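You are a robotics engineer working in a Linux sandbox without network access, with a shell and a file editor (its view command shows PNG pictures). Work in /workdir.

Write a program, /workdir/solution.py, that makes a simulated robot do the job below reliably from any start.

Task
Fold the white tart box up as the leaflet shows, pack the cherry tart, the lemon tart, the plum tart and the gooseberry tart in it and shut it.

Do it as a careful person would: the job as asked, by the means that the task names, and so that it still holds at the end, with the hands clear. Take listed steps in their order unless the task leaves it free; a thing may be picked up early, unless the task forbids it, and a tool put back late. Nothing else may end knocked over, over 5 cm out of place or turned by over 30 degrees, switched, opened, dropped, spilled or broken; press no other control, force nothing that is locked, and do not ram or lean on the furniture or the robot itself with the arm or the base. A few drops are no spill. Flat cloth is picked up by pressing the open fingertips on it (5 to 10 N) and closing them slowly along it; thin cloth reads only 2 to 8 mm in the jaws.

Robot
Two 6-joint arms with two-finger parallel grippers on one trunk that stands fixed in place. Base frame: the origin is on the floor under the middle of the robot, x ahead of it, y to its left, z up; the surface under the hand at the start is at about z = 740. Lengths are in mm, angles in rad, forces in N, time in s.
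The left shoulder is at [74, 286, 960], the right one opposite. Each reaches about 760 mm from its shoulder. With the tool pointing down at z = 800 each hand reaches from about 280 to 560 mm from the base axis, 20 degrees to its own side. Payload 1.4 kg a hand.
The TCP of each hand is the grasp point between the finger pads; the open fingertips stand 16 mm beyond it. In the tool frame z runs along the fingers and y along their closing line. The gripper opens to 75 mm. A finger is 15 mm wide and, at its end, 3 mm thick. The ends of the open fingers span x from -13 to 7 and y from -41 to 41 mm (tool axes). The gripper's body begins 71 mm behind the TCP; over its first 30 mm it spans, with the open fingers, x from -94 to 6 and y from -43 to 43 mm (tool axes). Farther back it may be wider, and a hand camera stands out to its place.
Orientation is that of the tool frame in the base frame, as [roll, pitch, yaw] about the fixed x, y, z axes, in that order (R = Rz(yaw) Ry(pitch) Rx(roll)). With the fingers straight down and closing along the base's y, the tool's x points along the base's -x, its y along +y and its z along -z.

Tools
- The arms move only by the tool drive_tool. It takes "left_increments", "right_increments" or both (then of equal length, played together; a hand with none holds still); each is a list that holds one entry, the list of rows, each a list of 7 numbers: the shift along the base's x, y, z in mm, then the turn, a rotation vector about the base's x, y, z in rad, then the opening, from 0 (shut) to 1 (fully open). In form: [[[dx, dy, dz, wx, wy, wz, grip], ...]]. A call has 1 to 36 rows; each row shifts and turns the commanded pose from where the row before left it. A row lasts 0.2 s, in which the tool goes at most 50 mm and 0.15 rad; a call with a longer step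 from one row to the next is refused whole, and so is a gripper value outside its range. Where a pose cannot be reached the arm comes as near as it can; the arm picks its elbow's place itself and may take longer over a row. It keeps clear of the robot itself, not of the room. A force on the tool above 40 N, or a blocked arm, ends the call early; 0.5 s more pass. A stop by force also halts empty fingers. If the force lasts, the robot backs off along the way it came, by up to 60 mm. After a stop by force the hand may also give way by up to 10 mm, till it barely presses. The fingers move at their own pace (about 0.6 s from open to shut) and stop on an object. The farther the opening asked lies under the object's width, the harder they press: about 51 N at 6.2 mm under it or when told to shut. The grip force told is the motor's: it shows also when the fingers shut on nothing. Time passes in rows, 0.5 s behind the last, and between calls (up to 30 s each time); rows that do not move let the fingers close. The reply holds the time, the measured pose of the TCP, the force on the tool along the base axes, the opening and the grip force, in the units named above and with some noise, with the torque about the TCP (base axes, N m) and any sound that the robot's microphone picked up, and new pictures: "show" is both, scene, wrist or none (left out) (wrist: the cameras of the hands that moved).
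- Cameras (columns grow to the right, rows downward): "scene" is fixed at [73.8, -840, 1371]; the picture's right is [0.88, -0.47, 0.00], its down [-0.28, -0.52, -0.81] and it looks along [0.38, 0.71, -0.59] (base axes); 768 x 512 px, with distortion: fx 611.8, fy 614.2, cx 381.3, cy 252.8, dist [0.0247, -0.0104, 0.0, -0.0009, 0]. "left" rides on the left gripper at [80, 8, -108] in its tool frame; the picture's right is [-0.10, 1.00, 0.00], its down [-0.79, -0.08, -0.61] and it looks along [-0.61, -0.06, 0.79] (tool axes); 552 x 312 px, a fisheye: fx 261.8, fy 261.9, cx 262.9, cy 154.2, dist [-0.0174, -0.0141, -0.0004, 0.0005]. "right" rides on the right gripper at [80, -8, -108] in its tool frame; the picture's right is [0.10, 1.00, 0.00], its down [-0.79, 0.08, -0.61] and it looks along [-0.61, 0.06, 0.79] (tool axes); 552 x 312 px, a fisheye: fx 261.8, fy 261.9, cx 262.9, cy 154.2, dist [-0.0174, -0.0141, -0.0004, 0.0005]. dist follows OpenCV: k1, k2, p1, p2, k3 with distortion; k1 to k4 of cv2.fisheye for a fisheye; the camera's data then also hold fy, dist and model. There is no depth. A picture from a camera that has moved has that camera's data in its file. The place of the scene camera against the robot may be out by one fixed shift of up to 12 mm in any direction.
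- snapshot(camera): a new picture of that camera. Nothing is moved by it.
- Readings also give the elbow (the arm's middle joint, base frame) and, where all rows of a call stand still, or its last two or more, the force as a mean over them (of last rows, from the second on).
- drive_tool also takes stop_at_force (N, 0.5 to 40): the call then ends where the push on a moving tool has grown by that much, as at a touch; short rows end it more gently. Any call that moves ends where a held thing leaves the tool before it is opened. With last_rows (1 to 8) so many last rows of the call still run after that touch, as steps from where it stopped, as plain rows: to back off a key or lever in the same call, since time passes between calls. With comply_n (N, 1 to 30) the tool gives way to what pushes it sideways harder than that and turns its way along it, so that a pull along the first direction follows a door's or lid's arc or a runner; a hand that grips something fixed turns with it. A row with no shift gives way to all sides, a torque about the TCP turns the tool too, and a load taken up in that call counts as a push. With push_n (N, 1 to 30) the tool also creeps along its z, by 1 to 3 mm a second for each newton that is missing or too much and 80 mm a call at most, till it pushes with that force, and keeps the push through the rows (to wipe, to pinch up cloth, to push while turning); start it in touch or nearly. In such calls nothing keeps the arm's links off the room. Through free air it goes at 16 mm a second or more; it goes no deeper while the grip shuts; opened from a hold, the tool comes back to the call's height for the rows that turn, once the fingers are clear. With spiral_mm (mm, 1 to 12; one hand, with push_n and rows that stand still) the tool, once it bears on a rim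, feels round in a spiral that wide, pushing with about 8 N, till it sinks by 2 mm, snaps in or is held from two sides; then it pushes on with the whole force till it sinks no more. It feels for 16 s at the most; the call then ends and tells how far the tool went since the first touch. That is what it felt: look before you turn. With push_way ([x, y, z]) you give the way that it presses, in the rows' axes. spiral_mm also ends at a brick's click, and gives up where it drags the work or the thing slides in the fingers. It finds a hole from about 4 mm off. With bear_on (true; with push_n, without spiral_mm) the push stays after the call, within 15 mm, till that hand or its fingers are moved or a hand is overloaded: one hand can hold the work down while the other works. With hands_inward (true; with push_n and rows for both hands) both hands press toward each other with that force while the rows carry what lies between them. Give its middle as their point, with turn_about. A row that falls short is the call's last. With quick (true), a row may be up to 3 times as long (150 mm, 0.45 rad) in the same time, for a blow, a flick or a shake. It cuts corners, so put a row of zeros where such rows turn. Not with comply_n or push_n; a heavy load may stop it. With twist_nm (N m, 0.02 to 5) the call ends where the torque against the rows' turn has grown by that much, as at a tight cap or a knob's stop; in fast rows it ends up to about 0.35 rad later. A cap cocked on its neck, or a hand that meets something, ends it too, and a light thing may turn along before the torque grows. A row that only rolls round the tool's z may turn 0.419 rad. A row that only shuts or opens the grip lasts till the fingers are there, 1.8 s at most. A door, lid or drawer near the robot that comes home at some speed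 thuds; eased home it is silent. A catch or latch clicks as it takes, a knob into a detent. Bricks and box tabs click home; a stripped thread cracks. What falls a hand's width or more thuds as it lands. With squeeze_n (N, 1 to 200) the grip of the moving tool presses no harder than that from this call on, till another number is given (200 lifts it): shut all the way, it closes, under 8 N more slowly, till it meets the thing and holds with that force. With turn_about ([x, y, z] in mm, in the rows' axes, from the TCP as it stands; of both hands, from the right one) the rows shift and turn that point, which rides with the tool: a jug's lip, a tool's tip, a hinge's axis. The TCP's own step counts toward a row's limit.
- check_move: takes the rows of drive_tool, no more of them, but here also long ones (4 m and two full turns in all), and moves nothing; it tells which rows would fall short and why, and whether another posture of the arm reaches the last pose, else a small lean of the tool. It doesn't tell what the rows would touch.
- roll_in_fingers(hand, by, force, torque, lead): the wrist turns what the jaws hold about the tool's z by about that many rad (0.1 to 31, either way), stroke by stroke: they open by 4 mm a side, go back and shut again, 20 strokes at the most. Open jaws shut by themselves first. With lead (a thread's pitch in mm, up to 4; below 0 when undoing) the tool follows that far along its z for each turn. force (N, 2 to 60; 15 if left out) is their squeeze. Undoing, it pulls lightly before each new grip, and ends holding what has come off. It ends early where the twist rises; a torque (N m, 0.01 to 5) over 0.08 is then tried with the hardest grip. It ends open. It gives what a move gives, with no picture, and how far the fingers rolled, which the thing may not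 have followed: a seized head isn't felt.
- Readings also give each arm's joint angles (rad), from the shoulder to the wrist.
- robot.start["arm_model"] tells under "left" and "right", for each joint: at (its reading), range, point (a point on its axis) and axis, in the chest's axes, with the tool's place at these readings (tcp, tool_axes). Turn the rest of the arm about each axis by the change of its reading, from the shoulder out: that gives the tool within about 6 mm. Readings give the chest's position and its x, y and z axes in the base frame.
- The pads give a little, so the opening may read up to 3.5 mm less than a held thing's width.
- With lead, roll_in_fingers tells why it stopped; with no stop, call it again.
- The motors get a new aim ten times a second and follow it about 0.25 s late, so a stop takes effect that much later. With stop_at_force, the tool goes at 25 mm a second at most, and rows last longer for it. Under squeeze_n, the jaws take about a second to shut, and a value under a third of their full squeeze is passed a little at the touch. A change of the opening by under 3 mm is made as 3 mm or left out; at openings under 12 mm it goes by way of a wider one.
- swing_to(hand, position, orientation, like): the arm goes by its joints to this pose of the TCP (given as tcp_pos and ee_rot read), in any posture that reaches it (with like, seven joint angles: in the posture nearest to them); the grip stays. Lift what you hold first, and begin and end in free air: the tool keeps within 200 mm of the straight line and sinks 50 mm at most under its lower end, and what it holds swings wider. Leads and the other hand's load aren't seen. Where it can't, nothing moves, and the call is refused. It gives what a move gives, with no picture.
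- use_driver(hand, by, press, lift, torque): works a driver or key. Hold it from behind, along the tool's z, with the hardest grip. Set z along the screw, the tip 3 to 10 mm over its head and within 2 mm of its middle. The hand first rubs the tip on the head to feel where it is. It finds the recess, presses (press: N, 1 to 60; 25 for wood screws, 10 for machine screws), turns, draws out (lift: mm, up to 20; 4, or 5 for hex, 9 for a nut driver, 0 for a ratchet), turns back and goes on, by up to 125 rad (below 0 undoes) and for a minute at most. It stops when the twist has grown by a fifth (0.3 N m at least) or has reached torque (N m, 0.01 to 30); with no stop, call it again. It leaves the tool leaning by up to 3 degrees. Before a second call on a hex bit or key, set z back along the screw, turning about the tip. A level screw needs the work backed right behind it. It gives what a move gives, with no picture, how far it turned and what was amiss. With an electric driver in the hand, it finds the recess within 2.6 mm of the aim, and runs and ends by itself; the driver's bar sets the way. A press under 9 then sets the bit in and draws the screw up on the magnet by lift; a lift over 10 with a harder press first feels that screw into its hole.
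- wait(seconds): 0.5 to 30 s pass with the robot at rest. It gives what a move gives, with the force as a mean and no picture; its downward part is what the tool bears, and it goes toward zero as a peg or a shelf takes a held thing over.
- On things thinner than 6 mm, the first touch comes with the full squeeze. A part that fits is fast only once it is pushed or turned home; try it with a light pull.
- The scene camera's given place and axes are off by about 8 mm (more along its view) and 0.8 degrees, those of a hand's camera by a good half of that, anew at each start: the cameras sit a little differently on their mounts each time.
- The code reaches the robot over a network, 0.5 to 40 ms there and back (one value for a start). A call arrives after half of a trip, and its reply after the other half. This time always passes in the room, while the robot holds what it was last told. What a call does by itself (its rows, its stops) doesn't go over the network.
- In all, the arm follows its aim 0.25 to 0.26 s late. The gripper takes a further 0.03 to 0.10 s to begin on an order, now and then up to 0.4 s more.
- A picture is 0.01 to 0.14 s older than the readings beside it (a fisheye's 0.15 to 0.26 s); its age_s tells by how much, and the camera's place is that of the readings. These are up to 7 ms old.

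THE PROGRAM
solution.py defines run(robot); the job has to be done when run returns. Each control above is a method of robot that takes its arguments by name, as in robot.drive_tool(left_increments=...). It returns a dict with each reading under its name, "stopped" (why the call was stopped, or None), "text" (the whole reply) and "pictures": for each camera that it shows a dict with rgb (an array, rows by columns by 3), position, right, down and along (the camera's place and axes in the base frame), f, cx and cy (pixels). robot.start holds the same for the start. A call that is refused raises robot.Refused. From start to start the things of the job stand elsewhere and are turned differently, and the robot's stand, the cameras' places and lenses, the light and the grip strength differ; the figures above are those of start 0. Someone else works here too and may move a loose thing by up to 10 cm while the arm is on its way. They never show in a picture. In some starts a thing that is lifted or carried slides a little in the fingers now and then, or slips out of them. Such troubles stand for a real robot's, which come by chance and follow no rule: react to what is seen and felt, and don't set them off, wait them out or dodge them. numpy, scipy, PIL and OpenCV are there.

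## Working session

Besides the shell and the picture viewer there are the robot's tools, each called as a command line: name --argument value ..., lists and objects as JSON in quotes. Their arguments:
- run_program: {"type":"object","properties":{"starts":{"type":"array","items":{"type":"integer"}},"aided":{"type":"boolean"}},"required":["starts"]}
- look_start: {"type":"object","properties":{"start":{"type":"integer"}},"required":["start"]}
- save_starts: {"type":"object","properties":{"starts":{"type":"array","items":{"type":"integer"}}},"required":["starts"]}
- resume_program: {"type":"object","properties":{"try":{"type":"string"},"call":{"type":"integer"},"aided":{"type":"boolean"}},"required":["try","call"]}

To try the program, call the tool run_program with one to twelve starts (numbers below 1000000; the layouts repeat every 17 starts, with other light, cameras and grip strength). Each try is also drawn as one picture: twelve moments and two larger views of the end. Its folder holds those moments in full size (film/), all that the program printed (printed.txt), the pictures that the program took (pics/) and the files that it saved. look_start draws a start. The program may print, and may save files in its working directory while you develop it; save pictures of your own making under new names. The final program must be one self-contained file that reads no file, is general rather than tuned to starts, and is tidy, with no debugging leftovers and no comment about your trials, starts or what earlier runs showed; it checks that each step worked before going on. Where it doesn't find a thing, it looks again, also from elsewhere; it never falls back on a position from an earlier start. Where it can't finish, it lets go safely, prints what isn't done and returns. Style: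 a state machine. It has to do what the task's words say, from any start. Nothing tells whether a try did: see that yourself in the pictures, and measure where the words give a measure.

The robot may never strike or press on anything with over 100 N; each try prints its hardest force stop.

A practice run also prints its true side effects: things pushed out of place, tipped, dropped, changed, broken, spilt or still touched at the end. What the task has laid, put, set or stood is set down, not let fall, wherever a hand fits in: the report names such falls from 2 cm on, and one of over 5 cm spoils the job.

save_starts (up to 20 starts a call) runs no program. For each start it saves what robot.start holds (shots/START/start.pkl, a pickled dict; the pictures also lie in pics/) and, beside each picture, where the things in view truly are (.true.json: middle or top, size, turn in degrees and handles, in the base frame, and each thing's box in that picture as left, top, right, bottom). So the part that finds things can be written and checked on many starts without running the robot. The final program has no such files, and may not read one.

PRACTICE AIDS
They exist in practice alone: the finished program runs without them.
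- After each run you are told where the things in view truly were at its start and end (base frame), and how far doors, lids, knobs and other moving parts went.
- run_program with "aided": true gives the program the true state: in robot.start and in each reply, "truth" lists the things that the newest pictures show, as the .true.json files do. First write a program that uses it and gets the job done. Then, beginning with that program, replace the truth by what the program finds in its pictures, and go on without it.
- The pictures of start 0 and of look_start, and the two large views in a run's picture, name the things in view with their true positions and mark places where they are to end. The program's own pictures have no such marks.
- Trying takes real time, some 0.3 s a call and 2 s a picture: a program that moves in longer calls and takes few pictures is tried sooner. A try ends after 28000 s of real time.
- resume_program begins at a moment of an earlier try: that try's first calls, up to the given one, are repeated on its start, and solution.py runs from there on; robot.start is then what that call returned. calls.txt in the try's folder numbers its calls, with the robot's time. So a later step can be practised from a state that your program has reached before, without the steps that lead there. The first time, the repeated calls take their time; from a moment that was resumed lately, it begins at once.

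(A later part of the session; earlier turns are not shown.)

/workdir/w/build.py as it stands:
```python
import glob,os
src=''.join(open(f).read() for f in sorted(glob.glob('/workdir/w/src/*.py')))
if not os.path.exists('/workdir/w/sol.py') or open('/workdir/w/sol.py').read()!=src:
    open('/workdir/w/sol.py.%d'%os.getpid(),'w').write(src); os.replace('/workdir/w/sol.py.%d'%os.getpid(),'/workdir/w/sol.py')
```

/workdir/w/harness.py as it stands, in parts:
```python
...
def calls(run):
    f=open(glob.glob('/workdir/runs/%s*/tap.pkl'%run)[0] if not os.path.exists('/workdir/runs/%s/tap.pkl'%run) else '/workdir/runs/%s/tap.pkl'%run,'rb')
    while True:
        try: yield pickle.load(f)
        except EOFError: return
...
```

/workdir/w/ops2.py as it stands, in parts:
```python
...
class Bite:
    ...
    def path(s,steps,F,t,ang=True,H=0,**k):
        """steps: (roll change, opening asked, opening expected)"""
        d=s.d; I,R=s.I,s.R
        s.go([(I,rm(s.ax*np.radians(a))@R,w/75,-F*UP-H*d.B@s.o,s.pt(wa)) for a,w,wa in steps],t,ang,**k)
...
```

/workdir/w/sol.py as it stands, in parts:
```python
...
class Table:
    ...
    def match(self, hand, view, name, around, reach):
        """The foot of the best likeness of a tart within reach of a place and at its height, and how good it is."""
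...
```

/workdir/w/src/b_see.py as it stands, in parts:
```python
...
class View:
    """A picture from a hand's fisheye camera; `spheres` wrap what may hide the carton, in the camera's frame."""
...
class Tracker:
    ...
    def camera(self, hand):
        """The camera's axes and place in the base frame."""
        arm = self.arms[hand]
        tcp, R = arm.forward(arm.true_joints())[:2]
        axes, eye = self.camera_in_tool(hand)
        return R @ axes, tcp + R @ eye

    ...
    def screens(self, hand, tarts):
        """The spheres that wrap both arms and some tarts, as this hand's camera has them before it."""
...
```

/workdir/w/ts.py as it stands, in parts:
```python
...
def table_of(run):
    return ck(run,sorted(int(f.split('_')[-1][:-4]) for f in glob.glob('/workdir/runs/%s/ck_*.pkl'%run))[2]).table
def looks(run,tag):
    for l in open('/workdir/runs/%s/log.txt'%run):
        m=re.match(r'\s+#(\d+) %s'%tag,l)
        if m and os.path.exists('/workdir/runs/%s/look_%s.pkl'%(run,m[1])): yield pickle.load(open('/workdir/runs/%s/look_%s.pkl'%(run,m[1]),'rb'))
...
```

```bash
cd /workdir/w; cat src/b_table.py; cat harness.py; cat ts.py; cat fw3.py; cat ed.py
```

```text
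# ---------------------------------------------------------------- the table and the tarts

# Tints are the logarithms of red over green and of green over blue. These are taken from the table's wood.
PASTRY = vec(0.01, 0.2)
FILLINGS = {'cherry': vec(1.2, -0.3), 'lemon': vec(-0.15, 1.0), 'plum': vec(0.45, -0.75), 'gooseberry': vec(-0.43, 0.72)}
TART_RADIUS, TART_HEIGHT, FILLING_HEIGHT = 26.5, 20.0, 17.5
CELL = 6.0


def grid(xs, ys, z):
    return np.dstack([*np.meshgrid(xs, ys, indexing='ij'), np.full((len(xs), len(ys)), z)])


def ring(inner, outer, step):
    side = np.arange(-round(30 / step), round(30 / step) + 1) * step
    r = np.hypot(side, side[:, None])
    weight = np.clip((np.minimum(r - inner, outer - r)) / step + 0.5, 0, 1)
    return np.float32(weight / weight.sum())


class Table:
    """What the cameras have shown of the table: bare wood, white things beside the carton, and the tarts' feet."""

    def __init__(self, box):
        self.box = box
        self.cells = grid(np.arange(170, 830, CELL), np.arange(-660, 661, CELL), TABLE)
        self.seen, self.bare, self.white = np.zeros((3, *self.cells.shape[:2]), bool)
        self.wood = {}
        self.tarts, self.packed = {}, {}

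    def in_slots(self):
        return {name: self.box.at(spot) for name, spot in self.packed.items()}

    def feet(self):
        """The feet of all tarts whose place is known, loose or packed."""
        return {**self.tarts, **self.in_slots()}

    def tint(self, hand, view):
        if hand not in self.wood:
            self.wood[hand] = np.median(view.tint[(view.card < 0.05) & (view.hidden == 0)], 0)
        return view.tint - self.wood[hand]

    def pixels(self, hand, view, spots):
        axes, eye = self.box.camera(hand)
        return view.project((spots - eye) @ axes)

    def chart(self, hand, view):
        pixels, tint = self.pixels(hand, view, self.cells), self.tint(hand, view)
        clear = view.sample(view.hidden, pixels, 1) < 0.1
        red, yellow = (view.sample(cv2.blur(tint[..., k], (3, 3)), pixels) for k in (0, 1))
        carton = np.zeros(clear.shape, np.uint8)
        for outline in self.box.outlines():
            cv2.fillConvexPoly(carton, np.int32((outline - self.cells[0, 0])[:, 1::-1] / CELL + 0.5), 1)
        clear &= cv2.dilate(carton, np.ones((7, 7))) == 0
        self.seen |= clear
        self.bare |= clear & (np.abs(red - 0.8 * yellow) < 0.2) & (red + yellow > -0.4)
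        self.white |= cv2.morphologyEx(np.uint8(clear & (view.sample(view.card, pixels) > 0.7)),
                                       cv2.MORPH_OPEN, np.ones((3, 3))) > 0

    def near_edge(self):
        middle = np.abs(self.cells[0, :, 1]) < 420
        seen, bare = self.seen[:, middle].sum(1), self.bare[:, middle].sum(1)
        x = self.cells[:, 0, 0]
        return x[(bare < 0.5 * seen) & (seen > 25) & (x < 420)].max(initial=x[0])

    def from_leaflet(self, spots):
        """How far spots are from the leaflet, which leans back from its foot."""
        foot = self.white & ~self.bare & (self.cells[..., 0] > 450) & (np.abs(self.cells[..., 1]) < 450)
        away = cv2.distanceTransform(np.uint8(~foot), cv2.DIST_L2, 5) * CELL
        below = (spots - self.cells[0, 0]) @ np.array([[0, 1], [1, 0], [0, -0.4]]) / CELL
        return View.sample(away, below.reshape(1, -1, 2), 500).reshape(spots.shape[:-1])

    def free_spots(self, margin):
        bare = cv2.morphologyEx(np.uint8(self.bare), cv2.MORPH_CLOSE, np.ones((11, 11))) & ~self.white
        bare[self.cells[..., 0] <= self.near_edge()] = 0
        return self.cells[cv2.distanceTransform(np.pad(bare, 1), cv2.DIST_L2, 5)[1:-1, 1:-1] * CELL > margin]

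    def match(self, hand, view, name, around, reach):
        """The foot of the best likeness of a tart within reach of a place and at its height, and how good it is."""
        step = 1.5 if reach < 200 else 2.5
        side = np.arange(-reach - 30, reach + 31, step)
        spots = grid(around[0] + side, around[1] + side, around[2] + FILLING_HEIGHT)
        pixels, tint = self.pixels(hand, view, spots), self.tint(hand, view) - PASTRY
        colour = FILLINGS[name] - PASTRY
        along, aside = (tint @ (c / (colour @ colour)) for c in (colour, colour[::-1] * (1, -1)))
        nearest = tint @ unit(colour) >= np.max([tint @ unit(c - PASTRY) for c in FILLINGS.values()], 0)
        filling = view.sample(nearest * np.clip((along - 1.2 * np.abs(aside) - 0.15) / 0.45, 0, 1), pixels)
        pastry = view.sample((np.abs(tint[..., 0]) < 0.25) & (tint[..., 1] > -0.3), pixels)
        mean = lambda image, *radii: cv2.filter2D(image, -1, ring(*radii, step), borderType=cv2.BORDER_CONSTANT)
        score = ((mean(filling, 11, 20) - mean(filling, 20.5, 29) - 0.3 * mean(filling, -9, 4))
                 * (2 * mean(pastry, 21.5, 25)).clip(0, 1))
        best = np.unravel_index(np.argmax(score), score.shape)
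        return spots[best] - FILLING_HEIGHT * Z, score[best]
import sys,os,pickle,time,copy,glob,traceback
sys.path.insert(0,'/workdir/w'); exec(open('/workdir/w/build.py').read())
import sol
from sol import *
np.set_printoptions(suppress=True,precision=1,linewidth=220)
SH={'right side':'near side','left side':'far side','right front ear':'near front ear','left front ear':'far front ear','right back ear':'near back ear','left back ear':'far back ear','front wall':'front','wall top':'rim','inner wall':'inner','back wall':'back','lid':'lid','right lid wing':'near wing','left lid wing':'far wing','lid flap':'flap'}
AB={n:''.join(w[0] for w in n.split()).upper() if ' ' in n else n[:2] for n in PANELS}
LOG=[None]
def log(*a,**k):
    if LOG[0]: print(*a,**k,file=LOG[0],flush=True)
    else: print(*a,**k)
class Tap:
    mute=()
    def __init__(s,robot,n=0):
        s.robot=robot; s.start=robot.start; s.Refused=robot.Refused; s.n=n; s.T={}; s.fresh=set(); s.fake=type(robot).__name__=='Fake'; s.t=0
        s.f=open('tap.pkl','wb'); s.note('start',{},robot.start)
        if not s.fake: LOG[0]=open('log.txt','w')
    def note(s,name,k,r):
        if r.get('truth'): s.fresh=set()
        for t in r.get('truth') or []:
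            n=t['name'].replace('white tart box','').strip() or 'box'; n=SH.get(n,n); s.T[n]=t; s.fresh.add(n)
        pickle.dump((s.n,name,k,{a:b for a,b in r.items() if a!='pictures'}),s.f); s.f.flush(); s.r=r; s.t=r.get('t',s.t)
        ex=[l for l in r.get('text','').split('\n') if l and not l.startswith(('t:','left_','right_','chest','left joints','right joints','pictures','stops so far','stopped in'))]
        if name=='drive_tool' and (ex or r.get('stopped')): log('    #%d >>'%s.n,r.get('stopped') or '',' | '.join(ex)[:200])
    def __getattr__(s,name):
        f=getattr(s.robot,name)
        def call(**k):
            s.n+=1; r=f(**k); s.note(name,k,r); return r
        return call
    def true(s,box=None,tol=0):
        b=s.T.get('box'); o=''
        if b:
            y=(b['yaw'])%360-180; c=np.array(b['centre'][:2])-turn(Z,y)[:2,1]*1.8
            o='(%.0f %.0f y%d%s)'%(*c,y,' tilt%d'%b['tilt'] if b['tilt'] else '')
        if box is not None: o+=' d(%+.0f %+.0f %+.1f)'%(*(box.origin[:2]-c),box.yaw-y) if b else ' est(%.0f %.0f %.1f)'%(*box.origin[:2],box.yaw)
        last=s.__dict__.setdefault('shown',{})
        for n in list(PANELS)[1:]:
            t=s.T[n]['now'] if n in s.fresh else None; e=box[n] if box is not None else t or 0
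            if abs(e-last.get(n,(0,0))[0])>3 or t is not None and (abs(t-last.get(n,(0,0))[1])>3 or abs(t-e)>5) or tol<0 and abs(e)>2:
                o+=' %s=%s'%(AB[n],'?' if t is None else '%.0f'%t)+('/%.0f'%e if box is not None else '')+('!' if t is not None and abs(t-e)>7 else ''); last[n]=e,e if t is None else t
        return o
    def peek(s,box=None,tag=''):
        s.snapshot(camera='scene'); log('    #%d %s'%(s.n,tag),s.true(box))
def save(job,tap):
    if tap.fake: return
    job.robot=None; pickle.dump(job,open('ck_%d.pkl'%tap.n,'wb')); job.robot=tap
def ck(run,n): return pickle.load(open(glob.glob('/workdir/runs/%s*/ck_%d.pkl'%(run,n))[0],'rb'))
def load(run,n,robot):
    job=ck(run,n); job.robot=Tap(robot,n); job.box.tap=None
    if job.robot.fake: robot.adopt(job)
    TAP[0]=job.robot; return job
def fresh(robot):
    TAP[0]=Tap(robot); return Job(TAP[0])
TAP=[None]
def calls(run):
    f=open(glob.glob('/workdir/runs/%s*/tap.pkl'%run)[0] if not os.path.exists('/workdir/runs/%s/tap.pkl'%run) else '/workdir/runs/%s/tap.pkl'%run,'rb')
    while True:
        try: yield pickle.load(f)
        except EOFError: return
def wrap(cls,name):
    def deco(f):
        old=getattr(cls,name); setattr(cls,name,lambda s,*a,**k:f(old,s,*a,**k))
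    return deco
@wrap(Rig,'view')
def _(old,j,hand):
    v=old(j,hand); t=j.robot
    if not t.fake: pickle.dump((t.n,hand,j.box,t.r['pictures'][hand],dict(t.T),set(t.fresh)),open('look_%d.pkl'%t.n,'wb'))
    return v
SHARES=[]
@wrap(Tracker,'trial')
def _(old,b,*a):
    r=old(b,*a); SHARES.append(r[0]); return r
@wrap(Tracker,'see_carton')
def _(old,b,hand,view,*a):
    SHARES.clear(); r=old(b,hand,view,*a)
    if TAP[0]: log('    #%d %s %s%s'%(TAP[0].n,hand[0],'q' if r else 'FAIL','/'.join('%.2f'%x for x in SHARES)),TAP[0].true(b))
    return r
@wrap(Worker,'accept')
def _(old,j,options,enough):
    seen=[]
    def spy():
        for g in options: g=list(g); seen.extend(g); yield g
    try: r=old(j,spy(),enough)
    except Upset: log('    NO PLAN'); raise
    fmt=lambda p:'%s%s'%(getattr(p,'name',''),tuple(round(x) if isinstance(x,float) else x for x in p.variant))
    log('    room %.0f'%max(x[0] for x in seen),*[fmt(p).replace("'","").replace(', ',',') for p in (r if isinstance(r,tuple) else [r])]); return r
def tarts(j):
    T=j.robot.T; o=''
    for n,f in j.table.feet().items():
        t=T.get(n+' tart'); o+=' %s%s'%(n[0].upper() if n in j.table.packed else n[0],'(%.0f %.0f)'%tuple(f[:2]))
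        if t and n+' tart' in j.robot.fresh:
            o+='d(%+.0f %+.0f)'%tuple(f[:2]-t['centre'][:2])+(' tilt%d'%t['tilt'] if t['tilt'] else '')
            if j.in_carton(f) and 'box' in T: o+='in(%.0f %.0f z%.0f)'%tuple((vec(*t['centre'])-T['box']['centre'])@turn(Z,T['box']['yaw']-180)+(0,1.8,0))
    return o
for nm in ('find_tarts','spot_tart','count_packed'):
    @wrap(Worker,nm)
    def _(old,j,*a,nm=nm,**k):
        try: return old(j,*a,**k)
        finally: log('    #%d %s'%(j.robot.n,nm),tarts(j))
@wrap(Folder,'grip_point')
def _(old,j,hand,view):
    r=old(j,hand,view); log('    grip',r,'w%.1f'%j.arms[hand].opening); return r
STOP=[99]
@wrap(Job,'advance')
def _(old,j):
    if j.stage>=STOP[0]: raise Trouble('dev stop')
    save(j,j.robot); log('#%d t%.0f %s'%(j.robot.n,j.robot.t,j.next_state()[0]))
    if j.stage==1 and not j.tries['raise a side']: log('    goal',j.goal,'edge',j.table.near_edge(),'in way',j.in_the_way(j.goal))
    old(j)
@wrap(Worker,'withdraw')
def _(old,j):
    e=sys.exc_info()
    if e[0]: log('    UPSET in',' < '.join(f.name for f in traceback.extract_tb(e[2])[::-1][:4]))
    old(j)
def finish(j):
    t=j.robot; save(j,t)
    if not t.fake:
        j.park('right'); j.go({'left':j.lookout('left',*j.box.at(0,70,0)[:2],-30,5)}); t.snapshot(camera='left'); log('END #%d t%.0f'%(t.n,t.t),t.true(j.box,-1)); j.park('left')
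def start_no(): return int(os.getcwd().split('start')[-1])
def angles(t,cams=('left',),tag=''):
    for c in cams: t.snapshot(camera=c)
    log('    #%d %s'%(t.n,tag),' '.join('%s=%.0f'%(AB[n],t.T[n]['now']) for n in ('front','rim','inner','near side','far side','near front ear','far front ear') if n in t.fresh))
"""tart scores in all saved looks: true tart in view vs. best false match"""
from harness import *
import re
def table_of(run):
    return ck(run,sorted(int(f.split('_')[-1][:-4]) for f in glob.glob('/workdir/runs/%s/ck_*.pkl'%run))[2]).table
def looks(run,tag):
    for l in open('/workdir/runs/%s/log.txt'%run):
        m=re.match(r'\s+#(\d+) %s'%tag,l)
        if m and os.path.exists('/workdir/runs/%s/look_%s.pkl'%(run,m[1])): yield pickle.load(open('/workdir/runs/%s/look_%s.pkl'%(run,m[1]),'rb'))
if __name__=='__main__':
  for d in sorted(glob.glob('/workdir/runs/087*'))+sorted(glob.glob('/workdir/runs/080_start[134]')):
    run=os.path.basename(d); tb=table_of(run); good={n:[] for n in FILLINGS}; bad=[0]; err=[0]
    for k,(n,hand,box,pic,T,fr) in enumerate(looks(run,'count_packed')):
        if k>6: break
        v=View(pic,box.screens(hand,[])); box.see_carton(hand,v,0.3); tb.box=box
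        for name in FILLINGS:
            foot,score=tb.match(hand,v,name,box.at(0,0,CARD),75); t=T.get(name+' tart')
            loc=(vec(*t['centre'])-T['box']['centre'])@turn(Z,T['box']['yaw']-180)+(0,1.8,0) if t else vec(999,0,0)
            if np.abs(loc[:2]).max()<75: good[name].append(score); err.append(np.linalg.norm(((foot-box.origin)@box.R-loc)[:2]))
            else: bad.append(score)
    print(run,{n[0]:round(float(min(s)),2) for n,s in good.items() if s},'false %.2f err %.1f'%(max(bad),max(err)))
from fw import *
def cases():
    for d in sorted(glob.glob('/workdir/runs/08[07]*')):
        run=os.path.basename(d); L=open(d+'/log.txt').read().split('\n#'); k=0
        for sec in L:
            if 'lock the front wall' in sec.split('\n')[0]:
                ns=re.findall(r'#(\d+) l (?:q|FAIL)',sec)
                if ns and k<(2 if '087' in run else 1): k+=1; yield run,ns[0]
def one(c):
    run,n=c; n,hand,box,pic,T,fr=get(run,n); v=View(pic,box.screens(hand,[]))
    o='%s %4d eye %s true %s prior %s'%(run[4:],n,box.local(hand)[1].round(-1).astype(int).tolist(),[round(T[k]['now']) for k in F],[round(box[k]) for k in F])
    b=copy.deepcopy(box); b.ranges={}; b.guesses=[{'front':(f,5),'inner':(i,8),'rim':(4 if f<40 else 20,4 if f<40 else 8)} for f in (0,14,28,40,52) for i in (45,62,80)]
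    b.see_carton(hand,v,0); o+=' new %s'%([round(b[k]) for k in F])+' '+' '.join('%.0f'%(100*x) for x in np.reshape(SHARES,(5,3)).max(1))
    return o
if __name__=='__main__':
    with Pool(2) as p: print('\n'.join(p.map(one,list(cases()))).replace(', ',','))
def sub(p,a,b):
    p='/workdir/w/src/'+p+'.py'; s=open(p).read(); assert s.count(a)==1,(p,a,s.count(a)); open(p,'w').write(s.replace(a,b))
def cut(p,a,b,new=''):
    p='/workdir/w/src/'+p+'.py'; s=open(p).read(); i=s.index(a); k=s.index(b,i) if b else len(s); open(p,'w').write(s[:i]+new+s[k:])
```

```bash
cd /workdir/w; cat lg.py tr.py pr.py hist.py ov.py; ls ../runs | tail -20
```

```text
import sys,glob,re,itertools
AB={'find the things':'find','raise a side':'S1','raise the far side':'FS','raise the near side':'NS','crease the inner wall':'in','raise the front wall':'fr','lock the front wall':'lock','fold the far wing':'FW','fold the near wing':'NW','fold the flap':'fl','crease the back wall':'ba','raise the lid':'lid','pack the tarts':'pack','shut the lid':'shut','press the lid home':'press','bring the carton within reach':'MOVE','find the carton again':'REFIND','put the tart down':'PUT','find the tarts':'TARTS'}
verbose='-v' in sys.argv
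for a in [a for a in sys.argv[1:] if a[0]!='-']:
  for d in sorted(glob.glob('/workdir/runs/%s*'%a.replace('s','_start')) if 's' not in a else glob.glob('/workdir/runs/'+a.replace('s','_start')),key=lambda d:int(d.split('start')[1])):
    L=open(d+'/log.txt').read().split('\n'); st=[]; odd=[]; cur=''; q=[]
    for l in L:
        m=re.match(r'#(\d+) t(\d+) (.*)',l)
        if m: cur=AB.get(m[3],'ear'); st.append((cur,m[1])); continue
        m=re.search(r' q([\d./]+)',l)
        if m: q.append(max(map(float,m[1].split('/'))))
        if re.search(r'FAIL|UPSET|NO PLAN|\d!|>>|tilt',l) and 'click' not in l and not l.startswith('END'):
            l=re.sub(r'; the commanded pose is now the measured one|stopped in |\(hand on something outside\)','',l.strip()); l=re.sub(r'\(-?\d+ -?\d+ y-?\d+\) ','',l); odd.append('   [%s] %s'%(cur,l[:130]))
    g=[(k,list(v)) for k,v in itertools.groupby(st,key=lambda x:x[0])]
    print(d.split('/')[-1],' '.join('%s%s'%(k,'*%d'%len(v) if len(v)>1 else '') for k,v in g)[:420],'minq',min(q or [0]))
    lim=40 if verbose else 6
    print('\n'.join(odd[:lim]+(['   ... %d more'%(len(odd)-lim)] if len(odd)>lim else []))) if odd else 0
    cp=[l for l in L if 'count_packed' in l][-1:]
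    if cp: print('   ',re.findall(r'([A-Za-z])\([^)]*\)d\([^)]*\)in(\([^)]*\))',cp[0]))
    try: print('   ',open(d+'/printed.txt').read().strip()[-300:].split('Not done')[0][-200:])
    except: pass
"""tr.py run n0 n1 hand : trace of calls with the fingertip in the true box frame"""
from harness import *
def trace(run,n0,n1,hand):
    cks=sorted(int(f.split('_')[-1][:-4]) for f in glob.glob('/workdir/runs/%s/look_*.pkl'%run)); 
    box=None
    for n,name,k,r in calls(run):
        if n in cks and n<=n1 and (n>=n0 or n==max(c for c in cks if c<=n0)):
            _,h,box,pic,T,fr=pickle.load(open('/workdir/runs/%s/look_%d.pkl'%(run,n),'rb'))
            try: box.see_carton(h,View(pic,box.screens(h,[])))
            except Exception as e: print(e)
        if n0<=n<=n1 and name!='snapshot' and (hand+'_increments' in k or name=='wait'):
            a=box.arms[hand]; a.read(r); 
            tcp,R=a.forward(a.q+a.offset)[:2]; tip=(tcp+R@TIP-box.origin)@box.R; Rb=box.R.T@R
            print(n,'%2d'%len(k.get(hand+'_increments',[[]])[0]),'tip',tip.round(0),'z',(Rb[:,2]*100).round(),'w%.0f g%.0f'%(a.opening,r[hand+'_grip_force']),'F',(np.array(r[hand+'_force'])@box.R).round(0),k.get('squeeze_n',''),r.get('heard') or '',(r.get('stopped') or '')[17:60])
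if __name__=='__main__':
    trace(sys.argv[1].replace('s','_start'),int(sys.argv[2]),int(sys.argv[3]),sys.argv[4])
"""pr.py RUN: the press phase of each lock attempt: palm place in the box frame, opening, force, clicks, truth"""
from harness import *
import re
for d in sorted(glob.glob('/workdir/runs/%s*'%sys.argv[1].replace('s','_start')),key=lambda d:int(d.split('start')[1])):
    run=os.path.basename(d); secs=[s for s in open(d+'/log.txt').read().split('\n#') if 'lock the front' in s.split('\n')[0] and 'UPSET' not in s]
    C={n:(name,k,r) for n,name,k,r in calls(run)}
    for s in secs[:3]:
        ns=[int(x) for x in re.findall(r'#(\d+) l (?:q|FAIL)',s)]
        if len(set(ns))<2: continue
        _,h,box,pic,T,fr=pickle.load(open(d+'/look_%d.pkl'%ns[0],'rb')); box.see_carton(h,View(pic,box.screens(h,[])),0.3); a=box.arms['left']; o=[]
        for n in range(ns[0]+1,ns[-1]):
            name,k,r=C[n]
            if 'left_increments' not in k: continue
            a.read(r); tcp,R=a.forward(a.q+a.offset)[:2]; Rb=box.R.T@R; F=np.array(r['left_force'])@box.R
            if Rb[0,2]<-0.35:
                p=(tcp+R@PALM-box.origin)@box.R; tip=(tcp+R@TIP-box.origin)@box.R
                o.append('%sw%.0f z%.0f F%.0f%s'%('palm u%.0f v%.0f tipv%.0f: '%(p[0],p[1],tip[1]) if not o else '',a.opening,p[2],F[2],' CLICK'*str(r.get('heard')).count('click')))
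        T2=pickle.load(open(d+'/look_%d.pkl'%ns[-1],'rb'))[4]
        print(run[9:],ns[0],[round(T[k]['now']) for k in ('front','rim','inner')],'|'.join(o[:8]),'->',[round(T2[k]['now']) for k in ('front','rim','inner')])
"""hist.py RUN panel... : true history of folds"""
from harness import *
import re
for d in sorted(glob.glob('/workdir/runs/%s*'%sys.argv[1].replace('s','_start')),key=lambda d:int(d.split('start')[1])):
    run=os.path.basename(d); H={n:[] for n in PANELS}
    for n,name,kw,r in calls(run):
        for t in r.get('truth') or []:
            k=SH.get(t['name'].replace('white tart box','').strip())
            if k and AB[k] in sys.argv[2:] and abs(t['now']-(H[k][-1][1] if H[k] else 0))>1.5: H[k].append((n,t['now']))
    print(run[4:],' | '.join('%s '%AB[k]+' '.join('%d:%.0f'%x for x in v) for k,v in H.items() if v))
"""ov.py run:n ... -> m.png overlay of the fit"""
from harness import *
import cv2
def getlook(run,n):
    f=glob.glob('/workdir/runs/%s/look_%s.pkl'%(run,n))[0]
    n,hand,box,pic,T,fresh=pickle.load(open(f,'rb'))
    return hand,box,View(pic,box.screens(hand,[])),T,fresh
def overlay(hand,box,view,k=1.5):
    box.see_carton(hand,view,0)
    H=box.sensitivity(hand); y,info,e,m=view.fit(*box.local(hand),box.angles,H@box.P@H.T)
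    im=view.rgb[:,:,::-1].copy(); im[view.hidden>0.5]=(im[view.hidden>0.5]*0.7+(40,0,0)).astype(np.uint8)
    im=cv2.resize(im,None,fx=k,fy=k,interpolation=cv2.INTER_CUBIC)
    for p,c,g in zip(e.pixel,e.look,m):
        q=tuple(int(x) for x in (p+0.5)*k)
        col=[(0,200,0),(255,0,0),(255,255,0),(255,0,255),(0,200,255)][c]
        if g<0.4: cv2.circle(im,q,3,(0,0,255),1)
        cv2.circle(im,q,1,col,-1)
    cv2.putText(im,' '.join('%.2f'%s for s in SHARES),(4,16),0,0.5,(0,255,0))
    return im
if __name__=='__main__':
    ims=[]
    for a in sys.argv[1:]:
        run,n=a.split(':'); run=run.replace('s','_start'); h,b,v,T,fr=getlook(run,n); im=overlay(h,b,v); cv2.putText(im,a,(4,34),0,0.5,(0,255,0)); ims.append(im)
    if len(ims)%2 and len(ims)>1: ims.append(0*ims[0])
    cv2.imwrite('/workdir/w/m.png',np.vstack([np.hstack(ims[i:i+2]) for i in range(0,len(ims),2)]))
080_start6
080_start8
081_start5
082_start12
083_start5
084_start12
085_start5
086_start5
087_start17
087_start19
087_start20
087_start22
087_start23
087_start24
087_start25
087_start27
087_start29
087_start30
087_start32
087_start33
```

```bash
cd /workdir/w; export OMP_NUM_THREADS=1 OPENBLAS_NUM_THREADS=1; grep -n -A14 "lock the front" ../runs/087_start27/log.txt | cut -c1-260 | head -90; python pr.py 087 | cut -c1-260
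```

```text
103:#432 t1050 lock the front wall
104-    room 17 (near side,right,-30,50) (left,-50,-5)
105-    #439 r q0.63 (399 -20 y4) d(-16 +11 +2.1) fr=35/25! ri=10/4 in=42/72!
106-    #449 l FAIL0.34 (399 -20 y4 tilt1) d(-16 +11 +2.1) fr=35/25! ri=10/4 in=42/72! NS=92/90
107-    #449 l FAIL0.35 (399 -20 y4 tilt1) d(-15 +2 +2.1) fr=35/25! ri=10/4 in=42/72!
108-    UPSET in look < lock_front < advance
109-#451 t1082 find the carton again
110-    #456 l q0.55 (398 -21 y4) d(-12 +12 +1.8) fr=35/27! ri=10/4 in=42/72! NS=?/80
111-    #456 r q0.75 (398 -21 y4) d(-13 +10 +1.6) fr=35/27! ri=10/4 in=42/71!
112:#459 t1096 lock the front wall
113-    room 16 (far side,right,-30,50) (left,-50,-5)
114-    #463 r q0.54 (398 -21 y4) d(-14 +11 +1.7) fr=35/27! ri=10/4 in=42/71!
115-    #473 l q0.43 (399 -21 y4) d(-14 +12 +1.5) fr=35/27! ri=10/3! in=42/71! FS=92/92
116-    #506 >>  left hand out of reach, approached as far as the arm can: row 1 (row 1: the arm can't take that pose from this posture; short by 0.0 mm and 0.105 rad)
117-    #513 l q0.54/0.44/0.48/0.69/0.52/0.66/0.68/0.52/0.65/0.69 (397 -21 y4) d(-15 +11 +1.7) fr=52/53 ri=33/21! in=72/81! NFE=87/89 FS=82/81
118:#513 t1164 lock the front wall
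119-    room 17 (far side,right,-30,50) (left,-50,-5)
120-    #518 r q0.69 (397 -21 y4) d(-14 +11 +1.7) ri=33/21! in=72/81!
121-    #525 l q0.65 (396 -22 y4) d(-13 +12 +1.7) ri=33/23! in=72/79! FS=92/91
122-    #609 l q0.54/0.51/0.51/0.65/0.51/0.64/0.65/0.52/0.65/0.66 (394 -24 y5) d(-14 +12 +1.7) ri=33/21! in=72/81! NFE=91/89 FS=82/80
123:#609 t1279 lock the front wall
124-    room 17 (far side,right,-30,50) (left,-50,-5)
125-    #614 r q0.70 (394 -24 y5) d(-14 +11 +1.4) ri=33/21! in=72/81!
126-    #624 l q0.63 (393 -24 y5) d(-13 +11 +1.5) ri=33/22! in=72/81! FS=92/91
127-    #675 >>  left hand out of reach, approached as far as the arm can: row 1 (row 1: the arm can't take that pose from this posture; short by 0.0 mm and 0.105 rad)
128-    #682 l q0.50/0.48/0.55/0.70/0.51/0.70/0.70/0.52/0.70/0.70 (391 -25 y5) d(-13 +12 +1.9) ri=38/22! in=72/85! FS=82/80
129:#682 t1366 lock the front wall
130-    room 17 (far side,right,-30,50) (left,-50,-5)
131-    #687 r q0.61 (391 -25 y5) d(-13 +10 +1.7) ri=38/22! in=72/86!
132-    #697 l q0.71 (394 -26 y4) d(-16 +12 +2.5) ri=39/23! in=73/85! FS=92/92
133-    #730 >> stopped in row 1 (left hand): the force on the tool passed its limit at 40 N (the readings are from after the stop); the commanded pose is now the measured one 
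134-    #738 l q0.60/0.68/0.69/0.72/0.68/0.67/0.72/0.66/0.67/0.63 (392 -29 y5) d(-15 +12 +2.0) fr=15/22! ri=38/20! in=72/82! FS=82/81
135:#738 t1427 lock the front wall
136-    room 17 (far side,right,-30,50) (left,-50,-5)
137-    #743 r q0.78 (392 -29 y5) d(-13 +10 +1.9) fr=15/18 ri=38/21! in=72/86!
138-    #753 l q0.64 (388 -30 y5) d(-10 +11 +1.8) ri=38/21! in=72/86! FS=91/89
139-    #780 >>  left hand out of reach, approached as far as the arm can: row 1 (row 1: the arm can't take that pose from this posture; short by 0.0 mm and 0.105 rad)
140-    #787 l q0.52/0.46/0.52/0.68/0.50/0.65/0.69/0.50/0.64/0.69 (388 -30 y5) d(-13 +10 +2.0) fr=52/53 ri=38/22! in=72/85! FS=82/80
141:#787 t1491 lock the front wall
142-END #798 t1514 (388 -30 y5) d(-13 +10 +2.0) fr=52/53 ri=38/22! in=72/85! NS=81/83 NFE=88/89 NBE=91/90 FS=82/80 FFE=88/87 FBE=90/90
17 356 [29, -1, 61] palm u58 v83 tipv84: w8 z51 F21|w8 z49 F26|w13 z47 F27|w9 z45 F29|w13 z45 F29|w9 z43 F30|w13 z42 F26 CLICK CLICK -> [90, 81, 98]
19 412 [29, 2, 67]  -> [51, 4, 35]
19 518 [51, 4, 35] palm u56 v88 tipv88: w8 z55 F23|w8 z50 F29|w12 z47 F28 CLICK CLICK -> [89, 89, 90]
20 393 [30, 1, 43] palm u63 v77 tipv84: w8 z53 F22|w8 z46 F27|w13 z46 F27 CLICK CLICK -> [89, 88, 91]
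22 432 [29, 4, 60] palm u59 v82 tipv87: w8 z51 F22|w8 z47 F28|w12 z48 F28|w9 z44 F29|w13 z44 F28 CLICK CLICK -> [90, 80, 99]
23 434 [30, 1, 65]  -> [52, 3, 29]
23 530 [51, 3, 29] palm u55 v84 tipv86: w8 z52 F24|w8 z47 F30|w13 z45 F28 CLICK CLICK -> [89, 90, 89]
24 472 [26, 0, 68]  -> [52, 0, 34]
24 535 [51, 0, 34] palm u59 v80 tipv84: w9 z55 F25|w9 z49 F28|w14 z48 F28 CLICK CLICK -> [90, 83, 96]
25 460 [28, -1, 67] palm u64 v79 tipv84: w9 z53 F22|w9 z49 F27|w13 z47 F27 CLICK CLICK -> [90, 84, 96]
27 473 [35, 10, 42] palm u57 v86 tipv86: w8 z48 F21|w8 z46 F26|w12 z56 F-0 -> [52, 33, 72]
27 525 [52, 33, 72] palm u60 v90 tipv80: w0 z63 F24|w0 z59 F28|w12 z57 F27|w0 z54 F29|w13 z52 F28|w0 z48 F30|w13 z48 F31 -> [52, 33, 72]
27 624 [52, 33, 72] palm u55 v88 tipv87: w8 z48 F20|w8 z45 F25|w13 z56 F0 -> [52, 38, 72]
29 457 [30, 3, 43] palm u62 v79 tipv84: w8 z53 F23|w8 z47 F27|w13 z47 F27|w10 z46 F29|w13 z45 F28|w10 z44 F31|w14 z44 F30 -> [52, 39, 73]
29 512 [51, 37, 70] palm u60 v92 tipv85: w0 z71 F29|w0 z65 F32|w12 z61 F32|w0 z56 F32|w13 z55 F32|w0 z52 F32|w13 z51 F34 -> [52, 39, 73]
29 605 [52, 38, 72] palm u55 v107 tipv113: w7 z58 F26|w7 z54 F29|w15 z36 F24|w14 z35 F26|w12 z53 F1|w10 z38 F29|w15 z34 F28|w13 z56 F0 -> [23, 24, 74]
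30 359 [28, 5, 59] palm u56 v84 tipv86: w8 z54 F25|w8 z49 F27|w13 z47 F28 CLICK CLICK -> [89, 88, 91]
32 354 [27, 3, 66] palm u57 v83 tipv84: w9 z54 F24|w9 z49 F27|w13 z46 F28 CLICK CLICK -> [89, 87, 92]
33 394 [30, 3, 55] palm u57 v86 tipv87: w8 z53 F23|w8 z52 F28|w14 z49 F27 CLICK CLICK -> [89, 88, 91]
```

```bash
cd /workdir/w; export OMP_NUM_THREADS=1 OPENBLAS_NUM_THREADS=1; cat > x1.py <<'E'
from harness import *
np.set_printoptions(precision=4)
for run,ns in (('087_start27',range(503,509)),('087_start25',range(488,496)),('087_start29',range(682,691))):
  for n,name,k,r in calls(run):
    if n in ns:
        print(run[4:],n,name,{a:(np.array(b[0]).sum(0).round(4).tolist()[:6],len(b[0]),round(b[0][-1][6],2)) if 'incr' in a else b for a,b in k.items() if a!='show'})
        print('     t%.1f'%r['t'],r['left_tcp_pos'],r['left_ee_rot'],r['left_force'],r['left_opening'],r['left_grip_force'],r['left_joint angles'])
E
python x1.py | cut -c1-250
```

```text
start27 503 drive_tool {'right_increments': ([5.4364, -0.3981, -5.5383, 0.0057, 0.0609, 0.003], 1, 0.0)}
     t1146.0 [328.5, 43.2, 785.3] [-3.058, -0.01, -3.086] [-0.4, 1.2, 5.3] 9.1 24.2 [0.654, 0.668, 0.0, 1.744, 0.682, 1.499, 0.712]
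start27 504 drive_tool {'left_increments': ([-17.5161, 17.0075, -49.3902, 0.0039, 0.4777, -0.0289], 16, 0.0)}
     t1149.8 [330.4, 48.7, 771.7] [-3.053, -0.421, -3.112] [0.0, -1.0, 21.2] 8.3 24.4 [0.553, 1.025, 0.0, 1.29, 1.136, 1.267, 0.555]
start27 505 drive_tool {'left_increments': ([-8.0785, 5.2394, -14.0631, 0.0155, 0.0224, -0.0007], 6, 0.0)}
     t1151.5 [329.5, 48.7, 769.7] [-3.054, -0.426, -3.112] [-1.3, -0.2, 26.2] 8.3 23.4 [0.555, 1.031, 0.0, 1.288, 1.138, 1.267, 0.553]
start27 506 drive_tool {'left_increments': ([0.0, 0.0, 0.0, 0.0, 0.0, 0.0], 4, 0.17)}
     t1153.6 [330.2, 47.4, 780.5] [-3.047, -0.422, -3.114] [-0.9, 1.5, -0.1] 11.8 3.1 [0.555, 1.009, 0.0, 1.285, 1.157, 1.262, 0.555]
start27 507 drive_tool {'left_increments': ([-2.1327, -3.6988, 88.3317, 0.0141, -0.4263, 0.0282], 11, 1.0)}
     t1156.3 [309.8, 53.9, 793.4] [-3.011, 0.025, -3.072] [1.4, 0.0, 0.7] 75.0 0.1 [0.656, 0.539, 0.0, 1.925, 0.571, 1.491, 0.73]
start27 508 drive_tool {'left_increments': ([0.0, 0.0, 0.0, 0.0, 0.0, 0.0], 1, 1.0)}
     t1157.0 [309.5, 53.7, 793.4] [-3.011, 0.025, -3.072] [1.6, -2.0, 0.7] 75.0 0.0 [0.656, 0.539, 0.0, 1.925, 0.571, 1.491, 0.73]
start25 488 drive_tool {'left_increments': ([-8.2229, 5.4917, -15.1286, 0.0161, 0.0232, -0.0007], 6, 0.0)}
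     t1074.3 [345.0, 62.7, 769.0] [3.112, -0.393, 2.999] [-0.6, -1.1, 27.0] 8.6 24.9 [0.586, 1.131, 0.0, 1.077, 1.304, 1.433, 0.412]
start25 489 drive_tool {'left_increments': ([0.0, 0.0, 0.0, 0.0, 0.0, 0.0], 4, 0.17)}
     t1075.8 [343.5, 61.7, 768.4] [3.133, -0.41, 3.005] [-0.6, -0.2, 27.1] 12.9 1.5 [0.579, 1.14, 0.0, 1.072, 1.309, 1.407, 0.41]
start25 490 drive_tool {'left_increments': ([28.5734, -24.1126, 164.1632, -0.1103, -0.5344, 0.0122], 21, 1.0), 'squeeze_n': 200}
     t1080.8 [339.8, 64.5, 863.4] [3.12, -0.019, 3.046] [0.9, 0.7, -0.6] 74.9 0.2 [0.641, 0.599, 0.0, 1.517, 1.054, 1.578, 0.545]
start25 491 drive_tool {'right_increments': ([43.279, 50.9993, 110.9424, 0.2065, -0.2251, 0.0369], 15, 1.0), 'squeeze_n': 200}
     t1084.5 [339.7, 64.5, 863.5] [3.12, -0.019, 3.046] [0.8, -1.0, 0.3] 74.9 0.1 [0.641, 0.597, 0.0, 1.518, 1.054, 1.578, 0.545]
start25 492 snapshot {'camera': 'left'}Traceback (most recent call last):
  File "/workdir/w/x1.py", line 7, in <module>
    print('     t%.1f'%r['t'],r['left_tcp_pos'],r['left_ee_rot'],r['left_force'],r['left_opening'],r['left_grip_force'],r['left_joint angles'])
                       ~^^^^^
KeyError: 't'
```

```bash
cd /workdir/w; export OMP_NUM_THREADS=1 OPENBLAS_NUM_THREADS=1; cat > ts2.py <<'E'
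from ts import *
from multiprocessing import Pool
def one(run):
    tb=table_of(run); good=[]; bad=[0]
    for k,(n,hand,box,pic,T,fr) in enumerate(looks(run,'spot_tart')):
        if k>13: break
        v=View(pic,box.screens(hand,[])); tb.box=box; axes,eye=box.camera(hand); a=box.arms[hand]
        ts=[(np.linalg.norm(vec(*T[x+' tart']['centre'])-a.tcp),x) for x in FILLINGS if x+' tart' in fr]
        if not ts: continue
        near=min(ts)[1]; c=vec(*T[near+' tart']['centre'][:2],TABLE)
        for name in FILLINGS:
            foot,score=tb.match(hand,v,name,c,130); t=T.get(name+' tart')
            if t and np.linalg.norm(foot[:2]-t['centre'][:2])<40:
                if name==near: good.append((round(float(score),2),name[0],n))
            else: bad.append(score)
    return '%s %s false %.2f'%(run,sorted(good)[:3],max(bad))
if __name__=='__main__':
    with Pool(2) as p: print('\n'.join(p.map(one,[os.path.basename(d) for d in sorted(glob.glob('/workdir/runs/087*'))])))
E
python ts2.py; grep -B6 -A4 "find the tarts" ../runs/087_start20/log.txt ../runs/087_start29/log.txt | cut -c24-220
```

```text
087_start17 [(0.57, 'c', 688), (0.58, 'c', 693), (0.77, 'g', 578)] false 0.21
087_start19 [(0.0, 'g', 826), (0.87, 'l', 782), (0.87, 'l', 787)] false 0.10
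087_start20 [(0.8, 'g', 114), (0.84, 'c', 716), (0.84, 'c', 749)] false 0.17
087_start22 [(0.79, 'g', 674), (0.88, 'c', 740), (0.88, 'l', 709)] false 0.07
087_start23 [(0.69, 'p', 106), (0.74, 'p', 101), (0.8, 'c', 849)] false 0.11
087_start24 [(0.82, 'g', 387), (0.91, 'p', 96), (0.94, 'p', 93)] false 0.14
087_start25 [(0.83, 'l', 128), (0.86, 'l', 103), (0.87, 'l', 697)] false 0.10
087_start27 [] false 0.00
087_start29 [(0.73, 'g', 1081), (0.83, 'g', 1002), (0.85, 'g', 1007)] false 0.13
087_start30 [(0.87, 'l', 731), (0.9, 'c', 603), (0.9, 'c', 608)] false 0.06
087_start32 [(0.71, 'g', 680), (0.83, 'p', 561), (0.86, 'l', 628)] false 0.24
087_start33 [(0.86, 'c', 660), (0.86, 'l', 729), (0.88, 'c', 655)] false 0.11
.txt-#707 t1438 pack the tarts
.txt-    room 18 (cherry,left,-52,18,75) (cherry,left,-43,18,64)
.txt-    #711 spot_tart  c(322 289)d(-4 +15) L(414 7)d(+3 +13)in(34 22 z12) P(350 -59)d(+6 +10)in(-34 -40 z12) G(348 7)d(+3 +12)in(-32 24 z12)
.txt-    #716 spot_tart  c(320 290)d(-6 +16) L(414 7)d(+3 +13)in(34 22 z12) P(350 -59)d(+6 +10)in(-34 -40 z12) G(348 7)d(+3 +12)in(-32 24 z12)
.txt-    #724 >> stopped in row 2 (left hand): the held thing left the tool; the commanded pose is now the measured one 
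.txt-    UPSET in check_grip < set_down < move_tart < pack
.txt:#728 t1471 find the tarts
.txt-    #732 l q0.71 (377 -29 y1) d(+3 +13 +1.3) in=91/100!
.txt-    #732 count_packed  L(414 8)d(+3 +14)in(34 22 z12) P(350 -58)d(+6 +11)in(-34 -40 z12) G(348 8)d(+3 +13)in(-32 24 z12)
.txt-    #740 find_tarts  c(320 278)d(-8 +16) L(414 8)d(+3 +14)in(34 22 z12) P(350 -58)d(+6 +11)in(-34 -40 z12) G(348 8)d(+3 +13)in(-32 24 z12)
.txt-#740 t1487 pack the tarts

.txt-#995 t1834 pack the tarts
.txt-    room 16 (gooseberry,right,-24,5,75) (gooseberry,right,147,5,64)
.txt-    #1002 spot_tart  c(330 310)d(-10 +2) g(394 -449)d(-4 -3) L(361 -27)d(-6 -1)in(-30 -37 z12) P(361 37)d(-8 -2)in(-31 28 z12)
.txt-    #1007 spot_tart  c(330 310)d(-10 +2) g(396 -448)d(-2 -2) L(361 -27)d(-6 -1)in(-30 -37 z12) P(361 37)d(-8 -2)in(-31 28 z12)
.txt-    #1016 >> stopped in row 19 (right hand): the held thing left the tool; the commanded pose is now the measured one heard: thud
.txt-    UPSET in check_grip < set_down < move_tart < pack
.txt:#1019 t1872 find the tarts
.txt-    #1026 l q0.55 (399 9 y-3) d(-8 +1 +0.0)
.txt-    #1026 count_packed  c(330 310)d(-10 +2) L(361 -27)d(-6 -1)in(-30 -37 z12) P(361 39)d(-8 +0)in(-31 28 z12)
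.txt-    #1051 find_tarts  c(325 310)d(-15 +2) g(468 -248)d(-6 +0) L(361 -27)d(-6 -1)in(-30 -37 z12) P(361 39)d(-8 +0)in(-31 28 z12)
.txt-#1051 t1912 pack the tarts
```

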